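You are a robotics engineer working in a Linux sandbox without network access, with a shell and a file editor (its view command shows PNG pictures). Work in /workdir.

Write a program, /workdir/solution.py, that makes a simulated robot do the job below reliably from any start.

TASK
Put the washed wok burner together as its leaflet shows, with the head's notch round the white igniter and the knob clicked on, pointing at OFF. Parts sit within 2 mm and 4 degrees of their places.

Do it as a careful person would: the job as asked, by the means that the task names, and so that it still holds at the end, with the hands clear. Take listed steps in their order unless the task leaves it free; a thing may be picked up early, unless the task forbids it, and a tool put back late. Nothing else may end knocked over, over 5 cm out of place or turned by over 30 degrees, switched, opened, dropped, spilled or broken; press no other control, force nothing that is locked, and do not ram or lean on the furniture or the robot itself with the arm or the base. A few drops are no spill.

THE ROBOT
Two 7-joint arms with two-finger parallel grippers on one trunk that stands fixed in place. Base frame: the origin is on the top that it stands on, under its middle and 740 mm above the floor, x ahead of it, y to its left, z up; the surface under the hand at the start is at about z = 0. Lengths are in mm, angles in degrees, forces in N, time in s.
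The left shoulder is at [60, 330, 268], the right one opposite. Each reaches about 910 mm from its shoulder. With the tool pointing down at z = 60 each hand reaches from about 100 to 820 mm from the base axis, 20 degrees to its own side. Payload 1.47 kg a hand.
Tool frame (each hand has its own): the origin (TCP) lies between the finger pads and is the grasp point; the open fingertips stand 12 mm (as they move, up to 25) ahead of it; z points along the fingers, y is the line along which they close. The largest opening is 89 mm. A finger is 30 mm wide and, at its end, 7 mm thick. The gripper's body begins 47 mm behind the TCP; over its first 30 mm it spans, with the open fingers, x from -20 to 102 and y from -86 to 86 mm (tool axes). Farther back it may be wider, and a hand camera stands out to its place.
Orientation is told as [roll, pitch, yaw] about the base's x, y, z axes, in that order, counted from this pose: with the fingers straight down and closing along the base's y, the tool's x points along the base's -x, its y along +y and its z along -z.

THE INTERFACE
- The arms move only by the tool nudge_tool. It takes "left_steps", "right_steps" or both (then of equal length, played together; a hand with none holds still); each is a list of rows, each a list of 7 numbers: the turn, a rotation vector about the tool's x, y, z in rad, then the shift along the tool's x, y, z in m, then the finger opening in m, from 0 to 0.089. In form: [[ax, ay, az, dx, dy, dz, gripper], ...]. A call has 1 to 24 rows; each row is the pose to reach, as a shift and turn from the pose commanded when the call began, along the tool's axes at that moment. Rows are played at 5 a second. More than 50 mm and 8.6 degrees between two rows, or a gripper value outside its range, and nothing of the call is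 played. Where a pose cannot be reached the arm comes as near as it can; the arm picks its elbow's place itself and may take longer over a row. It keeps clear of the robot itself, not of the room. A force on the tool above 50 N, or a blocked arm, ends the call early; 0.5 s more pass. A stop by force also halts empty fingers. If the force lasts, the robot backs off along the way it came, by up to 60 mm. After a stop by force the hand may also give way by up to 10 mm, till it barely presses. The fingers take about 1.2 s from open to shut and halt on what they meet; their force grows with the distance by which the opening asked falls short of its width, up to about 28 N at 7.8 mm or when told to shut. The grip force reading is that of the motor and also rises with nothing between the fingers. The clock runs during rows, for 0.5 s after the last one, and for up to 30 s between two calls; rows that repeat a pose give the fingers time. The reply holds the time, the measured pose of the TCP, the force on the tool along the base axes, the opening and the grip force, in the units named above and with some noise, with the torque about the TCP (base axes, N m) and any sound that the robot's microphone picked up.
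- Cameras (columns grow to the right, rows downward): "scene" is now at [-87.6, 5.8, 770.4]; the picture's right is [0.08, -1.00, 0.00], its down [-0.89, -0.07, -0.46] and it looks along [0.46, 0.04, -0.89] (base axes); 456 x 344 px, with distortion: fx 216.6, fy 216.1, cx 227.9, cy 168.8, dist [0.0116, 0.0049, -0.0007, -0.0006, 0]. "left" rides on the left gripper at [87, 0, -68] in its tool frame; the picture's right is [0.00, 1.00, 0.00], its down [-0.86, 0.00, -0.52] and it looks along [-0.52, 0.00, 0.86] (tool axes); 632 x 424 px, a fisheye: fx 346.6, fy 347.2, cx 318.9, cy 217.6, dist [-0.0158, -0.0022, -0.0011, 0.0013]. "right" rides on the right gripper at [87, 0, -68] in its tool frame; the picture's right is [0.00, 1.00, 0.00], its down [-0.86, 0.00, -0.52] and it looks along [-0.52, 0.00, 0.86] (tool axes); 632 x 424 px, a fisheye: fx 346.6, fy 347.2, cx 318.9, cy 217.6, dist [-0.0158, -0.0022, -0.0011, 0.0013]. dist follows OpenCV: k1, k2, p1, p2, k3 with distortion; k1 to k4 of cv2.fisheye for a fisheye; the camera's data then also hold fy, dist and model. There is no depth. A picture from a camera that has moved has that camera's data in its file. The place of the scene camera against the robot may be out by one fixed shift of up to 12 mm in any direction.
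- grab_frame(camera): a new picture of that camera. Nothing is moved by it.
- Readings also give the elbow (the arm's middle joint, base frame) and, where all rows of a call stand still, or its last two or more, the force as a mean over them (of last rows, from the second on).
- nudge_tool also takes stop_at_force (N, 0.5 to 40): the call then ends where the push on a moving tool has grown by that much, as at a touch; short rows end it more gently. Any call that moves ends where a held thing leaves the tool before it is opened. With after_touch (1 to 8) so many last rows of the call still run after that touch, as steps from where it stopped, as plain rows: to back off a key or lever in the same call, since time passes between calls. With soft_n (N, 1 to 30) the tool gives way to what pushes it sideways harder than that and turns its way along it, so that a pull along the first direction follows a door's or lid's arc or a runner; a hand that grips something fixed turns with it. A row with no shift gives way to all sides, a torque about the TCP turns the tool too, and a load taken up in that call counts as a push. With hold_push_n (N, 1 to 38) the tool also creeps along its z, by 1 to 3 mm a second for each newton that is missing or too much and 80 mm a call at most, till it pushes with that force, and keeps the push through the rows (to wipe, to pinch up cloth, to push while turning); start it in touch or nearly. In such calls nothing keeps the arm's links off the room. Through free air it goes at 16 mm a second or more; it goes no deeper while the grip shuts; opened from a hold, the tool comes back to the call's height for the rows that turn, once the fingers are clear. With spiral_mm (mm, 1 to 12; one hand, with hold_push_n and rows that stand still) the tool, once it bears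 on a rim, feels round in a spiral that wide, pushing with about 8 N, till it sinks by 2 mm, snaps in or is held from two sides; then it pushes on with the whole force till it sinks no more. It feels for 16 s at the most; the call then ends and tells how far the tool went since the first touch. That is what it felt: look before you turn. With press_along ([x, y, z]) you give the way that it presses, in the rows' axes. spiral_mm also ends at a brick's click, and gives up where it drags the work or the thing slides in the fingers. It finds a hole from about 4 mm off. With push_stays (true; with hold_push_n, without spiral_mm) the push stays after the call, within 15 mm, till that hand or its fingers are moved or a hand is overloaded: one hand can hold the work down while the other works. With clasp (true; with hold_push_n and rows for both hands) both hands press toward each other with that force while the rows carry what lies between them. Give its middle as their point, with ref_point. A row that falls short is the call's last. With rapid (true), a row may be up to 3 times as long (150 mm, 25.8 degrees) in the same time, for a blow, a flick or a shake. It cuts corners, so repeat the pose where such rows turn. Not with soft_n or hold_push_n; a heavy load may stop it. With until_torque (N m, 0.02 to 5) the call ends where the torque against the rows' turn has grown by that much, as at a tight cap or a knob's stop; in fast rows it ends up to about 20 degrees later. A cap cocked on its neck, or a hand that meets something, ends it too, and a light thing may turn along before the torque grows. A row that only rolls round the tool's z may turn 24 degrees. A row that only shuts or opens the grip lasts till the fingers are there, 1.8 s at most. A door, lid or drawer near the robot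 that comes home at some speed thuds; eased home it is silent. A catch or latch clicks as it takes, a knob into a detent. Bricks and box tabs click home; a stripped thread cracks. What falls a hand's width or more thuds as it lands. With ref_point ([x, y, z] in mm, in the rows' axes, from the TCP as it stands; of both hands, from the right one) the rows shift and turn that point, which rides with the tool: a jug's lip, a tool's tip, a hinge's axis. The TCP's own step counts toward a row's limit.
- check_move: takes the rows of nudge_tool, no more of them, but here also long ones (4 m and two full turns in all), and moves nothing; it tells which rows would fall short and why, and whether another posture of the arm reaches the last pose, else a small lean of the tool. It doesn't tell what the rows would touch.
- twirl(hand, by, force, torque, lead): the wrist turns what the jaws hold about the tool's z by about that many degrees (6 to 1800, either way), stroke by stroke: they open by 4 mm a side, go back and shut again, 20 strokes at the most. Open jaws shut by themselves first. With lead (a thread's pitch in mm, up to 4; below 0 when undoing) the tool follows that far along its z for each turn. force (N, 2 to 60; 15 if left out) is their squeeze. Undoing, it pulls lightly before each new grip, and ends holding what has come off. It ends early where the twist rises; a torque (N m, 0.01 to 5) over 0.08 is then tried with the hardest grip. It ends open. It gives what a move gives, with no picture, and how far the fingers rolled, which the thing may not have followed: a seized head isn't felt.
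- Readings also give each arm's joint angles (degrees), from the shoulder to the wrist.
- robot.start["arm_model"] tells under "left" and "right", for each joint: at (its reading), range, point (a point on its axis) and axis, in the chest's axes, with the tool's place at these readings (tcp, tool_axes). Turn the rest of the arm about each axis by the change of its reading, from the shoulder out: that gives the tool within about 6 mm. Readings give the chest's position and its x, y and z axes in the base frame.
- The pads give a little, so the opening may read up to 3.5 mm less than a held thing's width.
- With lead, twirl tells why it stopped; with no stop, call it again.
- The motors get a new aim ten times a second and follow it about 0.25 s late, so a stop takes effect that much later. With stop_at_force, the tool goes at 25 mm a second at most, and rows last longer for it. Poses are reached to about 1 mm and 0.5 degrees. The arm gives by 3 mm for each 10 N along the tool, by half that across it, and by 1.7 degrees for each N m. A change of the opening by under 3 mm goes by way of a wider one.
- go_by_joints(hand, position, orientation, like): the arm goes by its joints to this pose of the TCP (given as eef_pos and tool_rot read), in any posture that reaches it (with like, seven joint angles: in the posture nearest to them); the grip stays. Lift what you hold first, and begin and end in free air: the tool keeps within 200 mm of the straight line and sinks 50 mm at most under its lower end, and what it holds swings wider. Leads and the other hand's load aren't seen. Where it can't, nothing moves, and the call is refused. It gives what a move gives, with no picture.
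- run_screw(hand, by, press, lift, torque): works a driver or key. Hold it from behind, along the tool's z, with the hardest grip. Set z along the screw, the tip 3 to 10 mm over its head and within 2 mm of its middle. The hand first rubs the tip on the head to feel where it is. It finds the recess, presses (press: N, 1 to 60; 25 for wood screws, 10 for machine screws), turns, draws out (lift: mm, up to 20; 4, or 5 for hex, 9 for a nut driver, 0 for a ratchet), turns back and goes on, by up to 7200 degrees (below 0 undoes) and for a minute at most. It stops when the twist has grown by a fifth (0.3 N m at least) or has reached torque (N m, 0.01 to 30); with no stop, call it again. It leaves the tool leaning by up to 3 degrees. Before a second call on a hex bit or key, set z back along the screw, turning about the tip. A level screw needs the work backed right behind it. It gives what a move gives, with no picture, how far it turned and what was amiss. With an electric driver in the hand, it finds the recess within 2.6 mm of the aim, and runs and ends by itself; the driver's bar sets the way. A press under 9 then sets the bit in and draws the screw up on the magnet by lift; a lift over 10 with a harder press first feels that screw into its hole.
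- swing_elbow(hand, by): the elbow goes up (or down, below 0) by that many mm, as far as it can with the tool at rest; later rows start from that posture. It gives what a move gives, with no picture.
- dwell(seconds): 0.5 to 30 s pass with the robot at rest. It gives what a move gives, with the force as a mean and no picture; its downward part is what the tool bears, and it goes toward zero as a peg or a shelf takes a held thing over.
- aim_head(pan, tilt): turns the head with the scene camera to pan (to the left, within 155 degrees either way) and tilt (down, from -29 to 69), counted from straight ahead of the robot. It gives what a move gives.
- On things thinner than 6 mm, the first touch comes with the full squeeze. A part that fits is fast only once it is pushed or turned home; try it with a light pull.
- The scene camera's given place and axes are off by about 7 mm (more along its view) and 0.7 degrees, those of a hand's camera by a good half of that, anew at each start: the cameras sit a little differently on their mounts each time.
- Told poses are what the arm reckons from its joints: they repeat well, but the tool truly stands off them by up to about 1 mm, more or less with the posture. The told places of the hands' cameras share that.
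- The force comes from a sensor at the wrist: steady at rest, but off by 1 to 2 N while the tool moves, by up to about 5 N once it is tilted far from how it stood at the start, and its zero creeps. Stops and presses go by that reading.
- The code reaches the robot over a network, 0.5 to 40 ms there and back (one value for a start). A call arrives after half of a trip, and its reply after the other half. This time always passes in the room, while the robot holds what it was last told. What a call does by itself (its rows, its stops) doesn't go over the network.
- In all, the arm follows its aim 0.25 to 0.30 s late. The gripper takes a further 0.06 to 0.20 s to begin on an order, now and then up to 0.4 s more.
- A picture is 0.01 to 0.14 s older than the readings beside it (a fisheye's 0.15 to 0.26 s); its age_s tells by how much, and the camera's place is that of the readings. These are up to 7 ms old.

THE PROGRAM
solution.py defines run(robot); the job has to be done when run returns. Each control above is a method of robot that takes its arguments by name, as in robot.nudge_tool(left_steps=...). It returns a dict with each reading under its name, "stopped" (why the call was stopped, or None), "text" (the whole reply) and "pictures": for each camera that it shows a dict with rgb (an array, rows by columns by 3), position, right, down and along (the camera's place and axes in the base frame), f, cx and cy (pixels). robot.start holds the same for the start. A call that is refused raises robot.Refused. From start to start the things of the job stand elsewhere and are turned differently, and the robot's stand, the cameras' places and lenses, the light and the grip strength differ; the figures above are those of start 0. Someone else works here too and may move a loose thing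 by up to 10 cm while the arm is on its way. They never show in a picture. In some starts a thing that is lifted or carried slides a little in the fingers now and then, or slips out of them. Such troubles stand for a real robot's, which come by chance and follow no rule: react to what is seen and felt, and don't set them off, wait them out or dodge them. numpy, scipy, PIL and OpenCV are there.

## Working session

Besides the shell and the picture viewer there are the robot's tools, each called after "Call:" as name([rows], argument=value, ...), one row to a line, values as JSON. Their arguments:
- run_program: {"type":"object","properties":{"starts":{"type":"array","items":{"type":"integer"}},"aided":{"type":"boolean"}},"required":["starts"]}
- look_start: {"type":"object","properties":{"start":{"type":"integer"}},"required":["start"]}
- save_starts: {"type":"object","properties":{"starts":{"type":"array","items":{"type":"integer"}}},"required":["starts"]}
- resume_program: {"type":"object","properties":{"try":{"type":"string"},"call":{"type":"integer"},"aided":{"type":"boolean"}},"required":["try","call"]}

Start 0 reads:
time_s: 0.0
left_eef_pos: [421.0, 191.0, 295.3]
left_tool_rot: [0.0, 0.1, 0.0]
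left_ft_force: [0.0, 0.0, 0.0]
left_ft_torque: [0.0, 0.0, 0.0]
left_grip_width: 88.8
left_grip_force: 0.1
left_joint angles: [38.9, -18.4, -15.4, 123.8, -4.9, 74.2, -154.4]
left_elbow: [33.9, 369.0, 562.0]
right_eef_pos: [360.2, -154.0, 349.6]
right_tool_rot: [0.0, 0.0, 0.0]
right_ft_force: [0.0, 0.0, 0.0]
right_ft_torque: [0.0, 0.0, 0.0]
right_grip_width: 88.8
right_grip_force: 0.0
right_joint angles: [58.2, -27.4, -21.1, 121.0, -9.6, 84.9, -139.8]
right_elbow: [27.9, -417.9, 551.0]
chest position: [-0.0, 0.0, 268.1]
chest axes: [[1.0, 0.0004, 0.0], [-0.0004, 1.0, 0.0], [0.0, 0.0, 1.0]]
head pan, tilt: [4.6, 62.8]
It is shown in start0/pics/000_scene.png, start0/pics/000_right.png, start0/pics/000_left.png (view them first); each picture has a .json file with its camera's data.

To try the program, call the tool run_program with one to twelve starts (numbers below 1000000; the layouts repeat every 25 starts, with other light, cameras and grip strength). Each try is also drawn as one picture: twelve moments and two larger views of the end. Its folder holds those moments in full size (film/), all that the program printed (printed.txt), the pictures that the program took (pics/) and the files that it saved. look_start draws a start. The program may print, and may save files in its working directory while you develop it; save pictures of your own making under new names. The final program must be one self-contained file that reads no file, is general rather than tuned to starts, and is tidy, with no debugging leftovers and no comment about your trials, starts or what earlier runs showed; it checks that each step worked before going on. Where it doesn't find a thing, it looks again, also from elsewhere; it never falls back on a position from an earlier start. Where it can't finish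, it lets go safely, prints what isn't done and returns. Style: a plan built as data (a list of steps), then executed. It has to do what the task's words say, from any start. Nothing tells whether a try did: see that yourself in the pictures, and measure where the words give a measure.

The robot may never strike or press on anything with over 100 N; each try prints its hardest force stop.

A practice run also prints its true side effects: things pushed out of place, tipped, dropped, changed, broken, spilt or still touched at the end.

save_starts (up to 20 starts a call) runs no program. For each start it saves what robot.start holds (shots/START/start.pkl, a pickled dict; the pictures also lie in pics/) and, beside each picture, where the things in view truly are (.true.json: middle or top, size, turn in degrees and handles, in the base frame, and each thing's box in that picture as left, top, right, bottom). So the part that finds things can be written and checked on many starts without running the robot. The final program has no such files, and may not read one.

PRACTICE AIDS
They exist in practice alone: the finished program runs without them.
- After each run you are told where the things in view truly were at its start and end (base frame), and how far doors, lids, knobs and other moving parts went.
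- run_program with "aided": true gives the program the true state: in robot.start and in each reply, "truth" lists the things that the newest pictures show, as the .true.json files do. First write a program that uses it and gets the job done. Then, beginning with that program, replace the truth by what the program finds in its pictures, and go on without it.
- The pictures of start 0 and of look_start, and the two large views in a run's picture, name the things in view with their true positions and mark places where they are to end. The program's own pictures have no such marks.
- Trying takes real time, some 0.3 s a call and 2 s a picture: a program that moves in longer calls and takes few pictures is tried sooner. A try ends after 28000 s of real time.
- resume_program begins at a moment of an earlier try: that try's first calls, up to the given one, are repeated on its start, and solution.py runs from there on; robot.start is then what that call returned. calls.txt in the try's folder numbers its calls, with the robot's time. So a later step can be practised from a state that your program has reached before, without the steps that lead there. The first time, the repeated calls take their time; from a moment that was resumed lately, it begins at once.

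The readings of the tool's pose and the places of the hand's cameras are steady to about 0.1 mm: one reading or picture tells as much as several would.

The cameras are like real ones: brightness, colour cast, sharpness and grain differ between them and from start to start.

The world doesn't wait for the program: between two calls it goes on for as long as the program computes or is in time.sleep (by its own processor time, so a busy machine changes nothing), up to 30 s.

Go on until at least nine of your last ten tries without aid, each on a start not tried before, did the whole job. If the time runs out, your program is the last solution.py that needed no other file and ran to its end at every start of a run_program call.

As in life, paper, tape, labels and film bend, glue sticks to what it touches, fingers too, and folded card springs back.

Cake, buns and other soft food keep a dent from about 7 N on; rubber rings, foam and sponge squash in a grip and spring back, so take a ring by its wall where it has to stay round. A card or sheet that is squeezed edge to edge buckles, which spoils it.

```bash
cd /workdir; ls -laR . | head -50; cat start0/pics/*.json; nproc; free -g; python3 -c "import cv2, scipy, numpy; print(cv2.__version__, scipy.__version__, numpy.__version__)"
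```

```text
.:
total 16
drwxr-xr-x  4 agent agent 4096 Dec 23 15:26 .
drwxr-xr-x 22 root  root  4096 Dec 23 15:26 ..
drwxr-xr-x  2 agent agent 4096 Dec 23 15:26 pics
drwxr-xr-x  3 agent agent 4096 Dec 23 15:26 start0

./pics:
total 8
drwxr-xr-x 2 agent agent 4096 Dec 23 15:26 .
drwxr-xr-x 4 agent agent 4096 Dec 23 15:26 ..

./start0:
total 12
drwxr-xr-x 3 agent agent 4096 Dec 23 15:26 .
drwxr-xr-x 4 agent agent 4096 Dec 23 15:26 ..
drwxr-xr-x 2 agent agent 4096 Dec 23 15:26 pics

./start0/pics:
total 984
drwxr-xr-x 2 agent agent   4096 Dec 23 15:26 .
drwxr-xr-x 3 agent agent   4096 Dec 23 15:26 ..
-rw-r--r-- 1 agent agent    269 Jan  1  1970 000_left.json
-rw-r--r-- 1 agent agent 327768 Jan  1  1970 000_left.png
-rw-r--r-- 1 agent agent    271 Jan  1  1970 000_right.json
-rw-r--r-- 1 agent agent 397307 Jan  1  1970 000_right.png
-rw-r--r-- 1 agent agent    272 Jan  1  1970 000_scene.json
-rw-r--r-- 1 agent agent 254265 Jan  1  1970 000_scene.png
{"position": [334.2, 191.6, 362.6], "right": [-0.0002, 1.0, 0.0022], "down": [0.8571, -0.001, 0.5151], "along": [0.5151, 0.0021, -0.8571], "f": 346.6, "cx": 318.9, "cy": 217.6, "fy": 347.2, "dist": [-0.0158, -0.0022, -0.0011, 0.0013], "model": "fisheye", "age_s": 0.17}{"position": [273.8, -153.0, 417.3], "right": [0.0001, 1.0, 0.0021], "down": [0.8559, -0.0011, 0.5172], "along": [0.5172, 0.0017, -0.8559], "f": 346.6, "cx": 318.9, "cy": 217.6, "fy": 347.2, "dist": [-0.0158, -0.0022, -0.0011, 0.0013], "model": "fisheye", "age_s": 0.183}{"position": [-87.6, 5.8, 770.4], "right": [0.0801, -0.9968, 0.0], "down": [-0.8868, -0.0712, -0.4567], "along": [0.4553, 0.0366, -0.8896], "f": 216.6, "cx": 227.9, "cy": 168.8, "fy": 216.1, "dist": [0.0116, 0.0049, -0.0007, -0.0006, 0], "model": "radial", "age_s": 0.017}2
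               total        used        free      shared  buff/cache   available
Mem:               3           0           3           0           0           3
Swap:              0           0           0
4.12.0 1.16.1 2.3.5
```

View /workdir/start0/pics/000_scene.png

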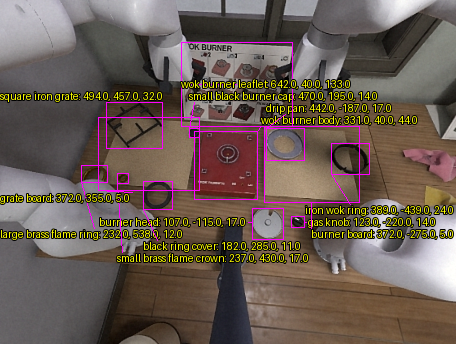

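View /workdir/start0/pics/000_right.png

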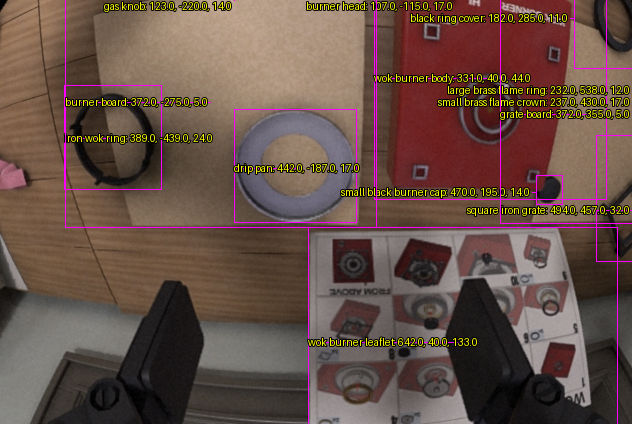

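View /workdir/start0/pics/000_left.png

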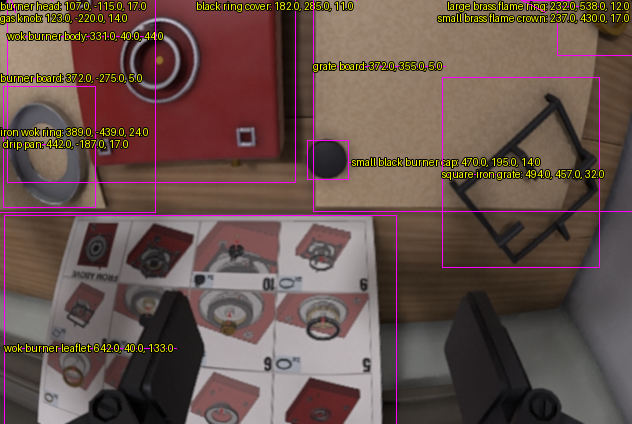

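Call:
save_starts(starts=[0,1,2,3,4,5,6,7,8,9,10,11,12,13,14,15,16,17,18,19])

```text
shots/0: start.pkl, pics/000_scene.true.json, pics/000_right.true.json, pics/000_left.true.json
shots/1: start.pkl, pics/000_scene.true.json, pics/000_right.true.json, pics/000_left.true.json
shots/2: start.pkl, pics/000_scene.true.json, pics/000_right.true.json, pics/000_left.true.json
shots/3: start.pkl, pics/000_scene.true.json, pics/000_right.true.json, pics/000_left.true.json
shots/4: start.pkl, pics/000_scene.true.json, pics/000_right.true.json, pics/000_left.true.json
shots/5: start.pkl, pics/000_scene.true.json, pics/000_right.true.json, pics/000_left.true.json
shots/6: start.pkl, pics/000_scene.true.json, pics/000_right.true.json, pics/000_left.true.json
shots/7: start.pkl, pics/000_scene.true.json, pics/000_right.true.json, pics/000_left.true.json
shots/8: start.pkl, pics/000_scene.true.json, pics/000_right.true.json, pics/000_left.true.json
shots/9: start.pkl, pics/000_scene.true.json, pics/000_right.true.json, pics/000_left.true.json
shots/10: start.pkl, pics/000_scene.true.json, pics/000_right.true.json, pics/000_left.true.json
shots/11: start.pkl, pics/000_scene.true.json, pics/000_right.true.json, pics/000_left.true.json
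shots/12: start.pkl, pics/000_scene.true.json, pics/000_right.true.json, pics/000_left.true.json
shots/13: start.pkl, pics/000_scene.true.json, pics/000_right.true.json, pics/000_left.true.json
shots/14: start.pkl, pics/000_scene.true.json, pics/000_right.true.json, pics/000_left.true.json
shots/15: start.pkl, pics/000_scene.true.json, pics/000_right.true.json, pics/000_left.true.json
shots/16: start.pkl, pics/000_scene.true.json, pics/000_right.true.json, pics/000_left.true.json
shots/17: start.pkl, pics/000_scene.true.json, pics/000_right.true.json, pics/000_left.true.json
shots/18: start.pkl, pics/000_scene.true.json, pics/000_right.true.json, pics/000_left.true.json
shots/19: start.pkl, pics/000_scene.true.json, pics/000_right.true.json, pics/000_left.true.json
```

Call:
look_start(start=1)

```text
time_s: 0.0
left_eef_pos: [392.6, 244.5, 338.4]
left_tool_rot: [0.0, -0.1, 0.1]
left_ft_force: [0.0, 0.0, 0.0]
left_ft_torque: [0.0, 0.0, 0.0]
left_grip_width: 88.8
left_grip_force: 0.1
left_joint angles: [74.4, -39.7, -41.6, 122.5, -25.2, 89.4, -139.6]
left_elbow: [50.9, 491.0, 519.0]
right_eef_pos: [388.3, -49.4, 339.3]
right_tool_rot: [0.0, 0.0, 0.0]
right_ft_force: [0.0, 0.0, 0.0]
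right_ft_torque: [0.0, 0.0, 0.0]
right_grip_width: 88.8
right_grip_force: 0.0
right_joint angles: [39.0, -9.1, 1.3, 108.5, 0.2, 80.6, -139.7]
right_elbow: [64.0, -325.9, 566.1]
chest position: [-0.1, -0.0, 268.0]
chest axes: [[1.0, 0.0004, 0.0], [-0.0004, 1.0, 0.0], [0.0, 0.0, 1.0]]
head pan, tilt: [7.7, 57.8]
pictures: runs/002_start1/pics/000_scene.png, runs/002_start1/pics/000_right.png, runs/002_start1/pics/000_left.png
```

```bash
cd /workdir; ls shots/0 shots/0/pics; python3 - <<'E'
import pickle, json
s=pickle.load(open('shots/0/start.pkl','rb'))
for k,v in s.items():
    if k=='pictures':
        for c,p in v.items(): print(c,{a:(b.shape if hasattr(b,'shape') and a=='rgb' else b) for a,b in p.items()})
    else: print(k,':',v)
print(open('shots/0/pics/000_scene.true.json').read())
E
```

```text
shots/0:
pics
start.pkl

shots/0/pics:
000_left.json
000_left.png
000_left.true.json
000_right.json
000_right.png
000_right.true.json
000_scene.json
000_scene.png
000_scene.true.json
stopped : None
text : time_s: 0.0
left_eef_pos: [421.0, 191.0, 295.3]
left_tool_rot: [0.0, 0.1, 0.0]
left_ft_force: [0.0, 0.0, 0.0]
left_ft_torque: [0.0, 0.0, 0.0]
left_grip_width: 88.8
left_grip_force: 0.1
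left_joint angles: [38.9, -18.4, -15.4, 123.8, -4.9, 74.2, -154.4]
left_elbow: [33.9, 369.0, 562.0]
right_eef_pos: [360.2, -154.0, 349.6]
right_tool_rot: [0.0, 0.0, 0.0]
right_ft_force: [0.0, 0.0, 0.0]
right_ft_torque: [0.0, 0.0, 0.0]
right_grip_width: 88.8
right_grip_force: 0.0
right_joint angles: [58.2, -27.4, -21.1, 121.0, -9.6, 84.9, -139.8]
right_elbow: [27.9, -417.9, 551.0]
chest position: [-0.0, 0.0, 268.1]
chest axes: [[1.0, 0.0004, 0.0], [-0.0004, 1.0, 0.0], [0.0, 0.0, 1.0]]
head pan, tilt: [4.6, 62.8]
time_s : 0.0
left_eef_pos : [421.0, 191.0, 295.3]
left_tool_rot : [0.0, 0.1, 0.0]
left_ft_force : [0.0, 0.0, 0.0]
left_ft_torque : [0.0, 0.0, 0.0]
left_grip_width : 88.8
left_grip_force : 0.1
left_joint angles : [38.9, -18.4, -15.4, 123.8, -4.9, 74.2, -154.4]
left_elbow : [33.9, 369.0, 562.0]
right_eef_pos : [360.2, -154.0, 349.6]
right_tool_rot : [0.0, 0.0, 0.0]
right_ft_force : [0.0, 0.0, 0.0]
right_ft_torque : [0.0, 0.0, 0.0]
right_grip_width : 88.8
right_grip_force : 0.0
right_joint angles : [58.2, -27.4, -21.1, 121.0, -9.6, 84.9, -139.8]
right_elbow : [27.9, -417.9, 551.0]
chest position : [-0.0, 0.0, 268.1]
chest axes : [[1.0, 0.0004, 0.0], [-0.0004, 1.0, 0.0], [0.0, 0.0, 1.0]]
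head pan, tilt : [4.6, 62.8]
scene {'position': array([-87.6,   5.8, 770.4]), 'right': array([ 0.0801, -0.9968,  0.    ]), 'down': array([-0.8868, -0.0712, -0.4567]), 'along': array([ 0.4553,  0.0366, -0.8896]), 'f': 216.6, 'cx': 227.9, 'cy': 168.8, 'fy': 216.1, 'dist': array([ 0.0116,  0.0049, -0.0007, -0.0006,  0.    ]), 'model': 'radial', 'age_s': 0.017, 'rgb': (344, 456, 3)}
right {'position': array([ 273.8, -153. ,  417.3]), 'right': array([1.0e-04, 1.0e+00, 2.1e-03]), 'down': array([ 0.8559, -0.0011,  0.5172]), 'along': array([ 0.5172,  0.0017, -0.8559]), 'f': 346.6, 'cx': 318.9, 'cy': 217.6, 'fy': 347.2, 'dist': array([-0.0158, -0.0022, -0.0011,  0.0013]), 'model': 'fisheye', 'age_s': 0.183, 'rgb': (424, 632, 3)}
left {'position': array([334.2, 191.6, 362.6]), 'right': array([-2.0e-04,  1.0e+00,  2.2e-03]), 'down': array([ 0.8571, -0.001 ,  0.5151]), 'along': array([ 0.5151,  0.0021, -0.8571]), 'f': 346.6, 'cx': 318.9, 'cy': 217.6, 'fy': 347.2, 'dist': array([-0.0158, -0.0022, -0.0011,  0.0013]), 'model': 'fisheye', 'age_s': 0.17, 'rgb': (424, 632, 3)}
arm_model : {'left': {'at': [38.86, -18.45, -15.41, 123.81, -4.92, 74.19, -154.44], 'range': [[-175.0, 175.0], [-116.0, 118.0], [-175.0, 175.0], [-3.0, 181.0], [-175.0, 175.0], [-95.0, 178.0], [-175.0, 175.0]], 'point': [[60.0, 330.0, 0.0], [60.0, 330.0, 0.0], [-12.2, 388.2, 278.0], [33.9, 368.9, 294.0], [353.0, 223.6, 274.2], [353.0, 223.6, 274.2], [421.3, 190.8, 177.1]], 'axis': [[0.0, 0.0, -1.0], [0.6274, 0.7787, 0.0], [0.2464, -0.1985, -0.9486], [0.4086, 0.9088, -0.0841], [-0.8673, 0.4153, 0.2744], [0.4315, 0.9021, -0.0016], [0.0025, 0.0006, 1.0]], 'slides': [False, False, False, False, False, False, False], 'tcp': [421.0, 190.7, 27.3], 'tool_axes': [[-1.0, 0.0001, 0.0025], [0.0001, 1.0, -0.0006], [-0.0025, -0.0006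, -1.0]]}, 'right': {'at': [58.24, -27.41, -21.11, 120.96, -9.59, 84.93, -139.82], 'range': [[-175.0, 175.0], [-116.0, 118.0], [-175.0, 175.0], [-3.0, 181.0], [-175.0, 175.0], [-95.0, 178.0], [-175.0, 175.0]], 'point': [[60.0, -330.0, 0.0], [60.0, -330.0, 0.0], [-11.0, -444.7, 260.1], [28.0, -417.7, 282.7], [302.1, -203.1, 328.5], [302.1, -203.1, 328.5], [360.2, -154.1, 231.5]], 'axis': [[0.0, 0.0, 1.0], [-0.8503, 0.5263, 0.0], [-0.2423, -0.3915, 0.8877], [-0.6249, 0.7629, 0.1658], [0.761, 0.6426, -0.0885], [-0.6452, 0.764, -0.0001], [0.0, -0.0001, -1.0]], 'slides': [False, False, False, False, False, False, False], 'tcp': [360.2, -154.1, 81.7], 'tool_axes': [[-1.0, 0.0, 0.0], [0.0, 1.0, -0.0001], [0.0, -0.0001, -1.0]]}}
{"time_s": 0.0, "things": [{"name": "wok burner body", "centre": [331.0, 40.0, 44.0], "size": [220.0, 275.0, 87.0], "yaw": -90.0, "tilt": 0, "foot_top_z": [0.0, 87.0], "box": [194, 131, 257, 199]}, {"name": "drip pan", "centre": [442.0, -187.0, 17.0], "size": [150.0, 150.0, 15.0], "yaw": -90.0, "tilt": 0, "foot_top_z": [9.0, 24.0], "box": [266, 128, 304, 160]}, {"name": "burner head", "centre": [107.0, -115.0, 17.0], "size": [101.0, 101.0, 34.0], "yaw": 74.0, "tilt": 0, "foot_top_z": [0.0, 34.0], "box": [252, 208, 283, 239]}, {"name": "large brass flame ring", "centre": [232.0, 538.0, 12.0], "size": [94.0, 94.0, 13.0], "yaw": 12.0, "tilt": 7, "foot_top_z": [-1.0, 26.0], "box": [81, 165, 107, 182]}, {"name": "black ring cover", "centre": [182.0, 285.0, 11.0], "size": [103.0, 103.0, 10.0], "yaw": -1.0, "tilt": 6, "foot_top_z": [0.0, 21.0], "box": [143, 181, 172, 209]}, {"name": "small brass flame crown", "centre": [237.0, 430.0, 17.0], "size": [34.0, 34.0, 16.0], "yaw": -120.0, "tilt": 0, "foot_top_z": [9.0, 25.0], "box": [117, 173, 128, 183]}, {"name": "small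 black burner cap", "centre": [470.0, 195.0, 14.0], "size": [43.0, 43.0, 10.0], "yaw": 46.0, "tilt": 0, "foot_top_z": [9.0, 20.0], "box": [189, 128, 199, 137]}, {"name": "square iron grate", "centre": [494.0, 457.0, 32.0], "size": [168.0, 168.0, 55.0], "yaw": 137.0, "tilt": 3, "foot_top_z": [0.0, 64.0], "box": [106, 102, 162, 148]}, {"name": "iron wok ring", "centre": [389.0, -439.0, 24.0], "size": [130.0, 130.0, 30.0], "yaw": -31.0, "tilt": 0, "foot_top_z": [9.0, 39.0], "box": [331, 143, 369, 174]}, {"name": "gas knob", "centre": [123.0, -220.0, 14.0], "size": [36.0, 36.0, 28.0], "yaw": -26.0, "tilt": 0, "foot_top_z": [0.0, 28.0], "box": [291, 216, 304, 227]}, {"name": "wok burner leaflet", "centre": [642.0, 40.0, 133.0], "size": [420.0, 193.0, 265.0], "yaw": -90.0, "tilt": 0, "foot_top_z": [0.0, 265.0], "box": [181, 42, 292, 126]}, {"name": "grate board", "centre": [372.0, 355.0, 5.0], "size": [345.0, 320.0, 9.0], "yaw": -90.0, "tilt": 0, "foot_top_z": [0.0, 9.0], "box": [98, 117, 199, 190]}, {"name": "burner board", "centre": [372.0, -275.0, 5.0], "size": [345.0, 320.0, 9.0], "yaw": -90.0, "tilt": 0, "foot_top_z": [0.0, 9.0], "box": [264, 126, 359, 202]}]}
```

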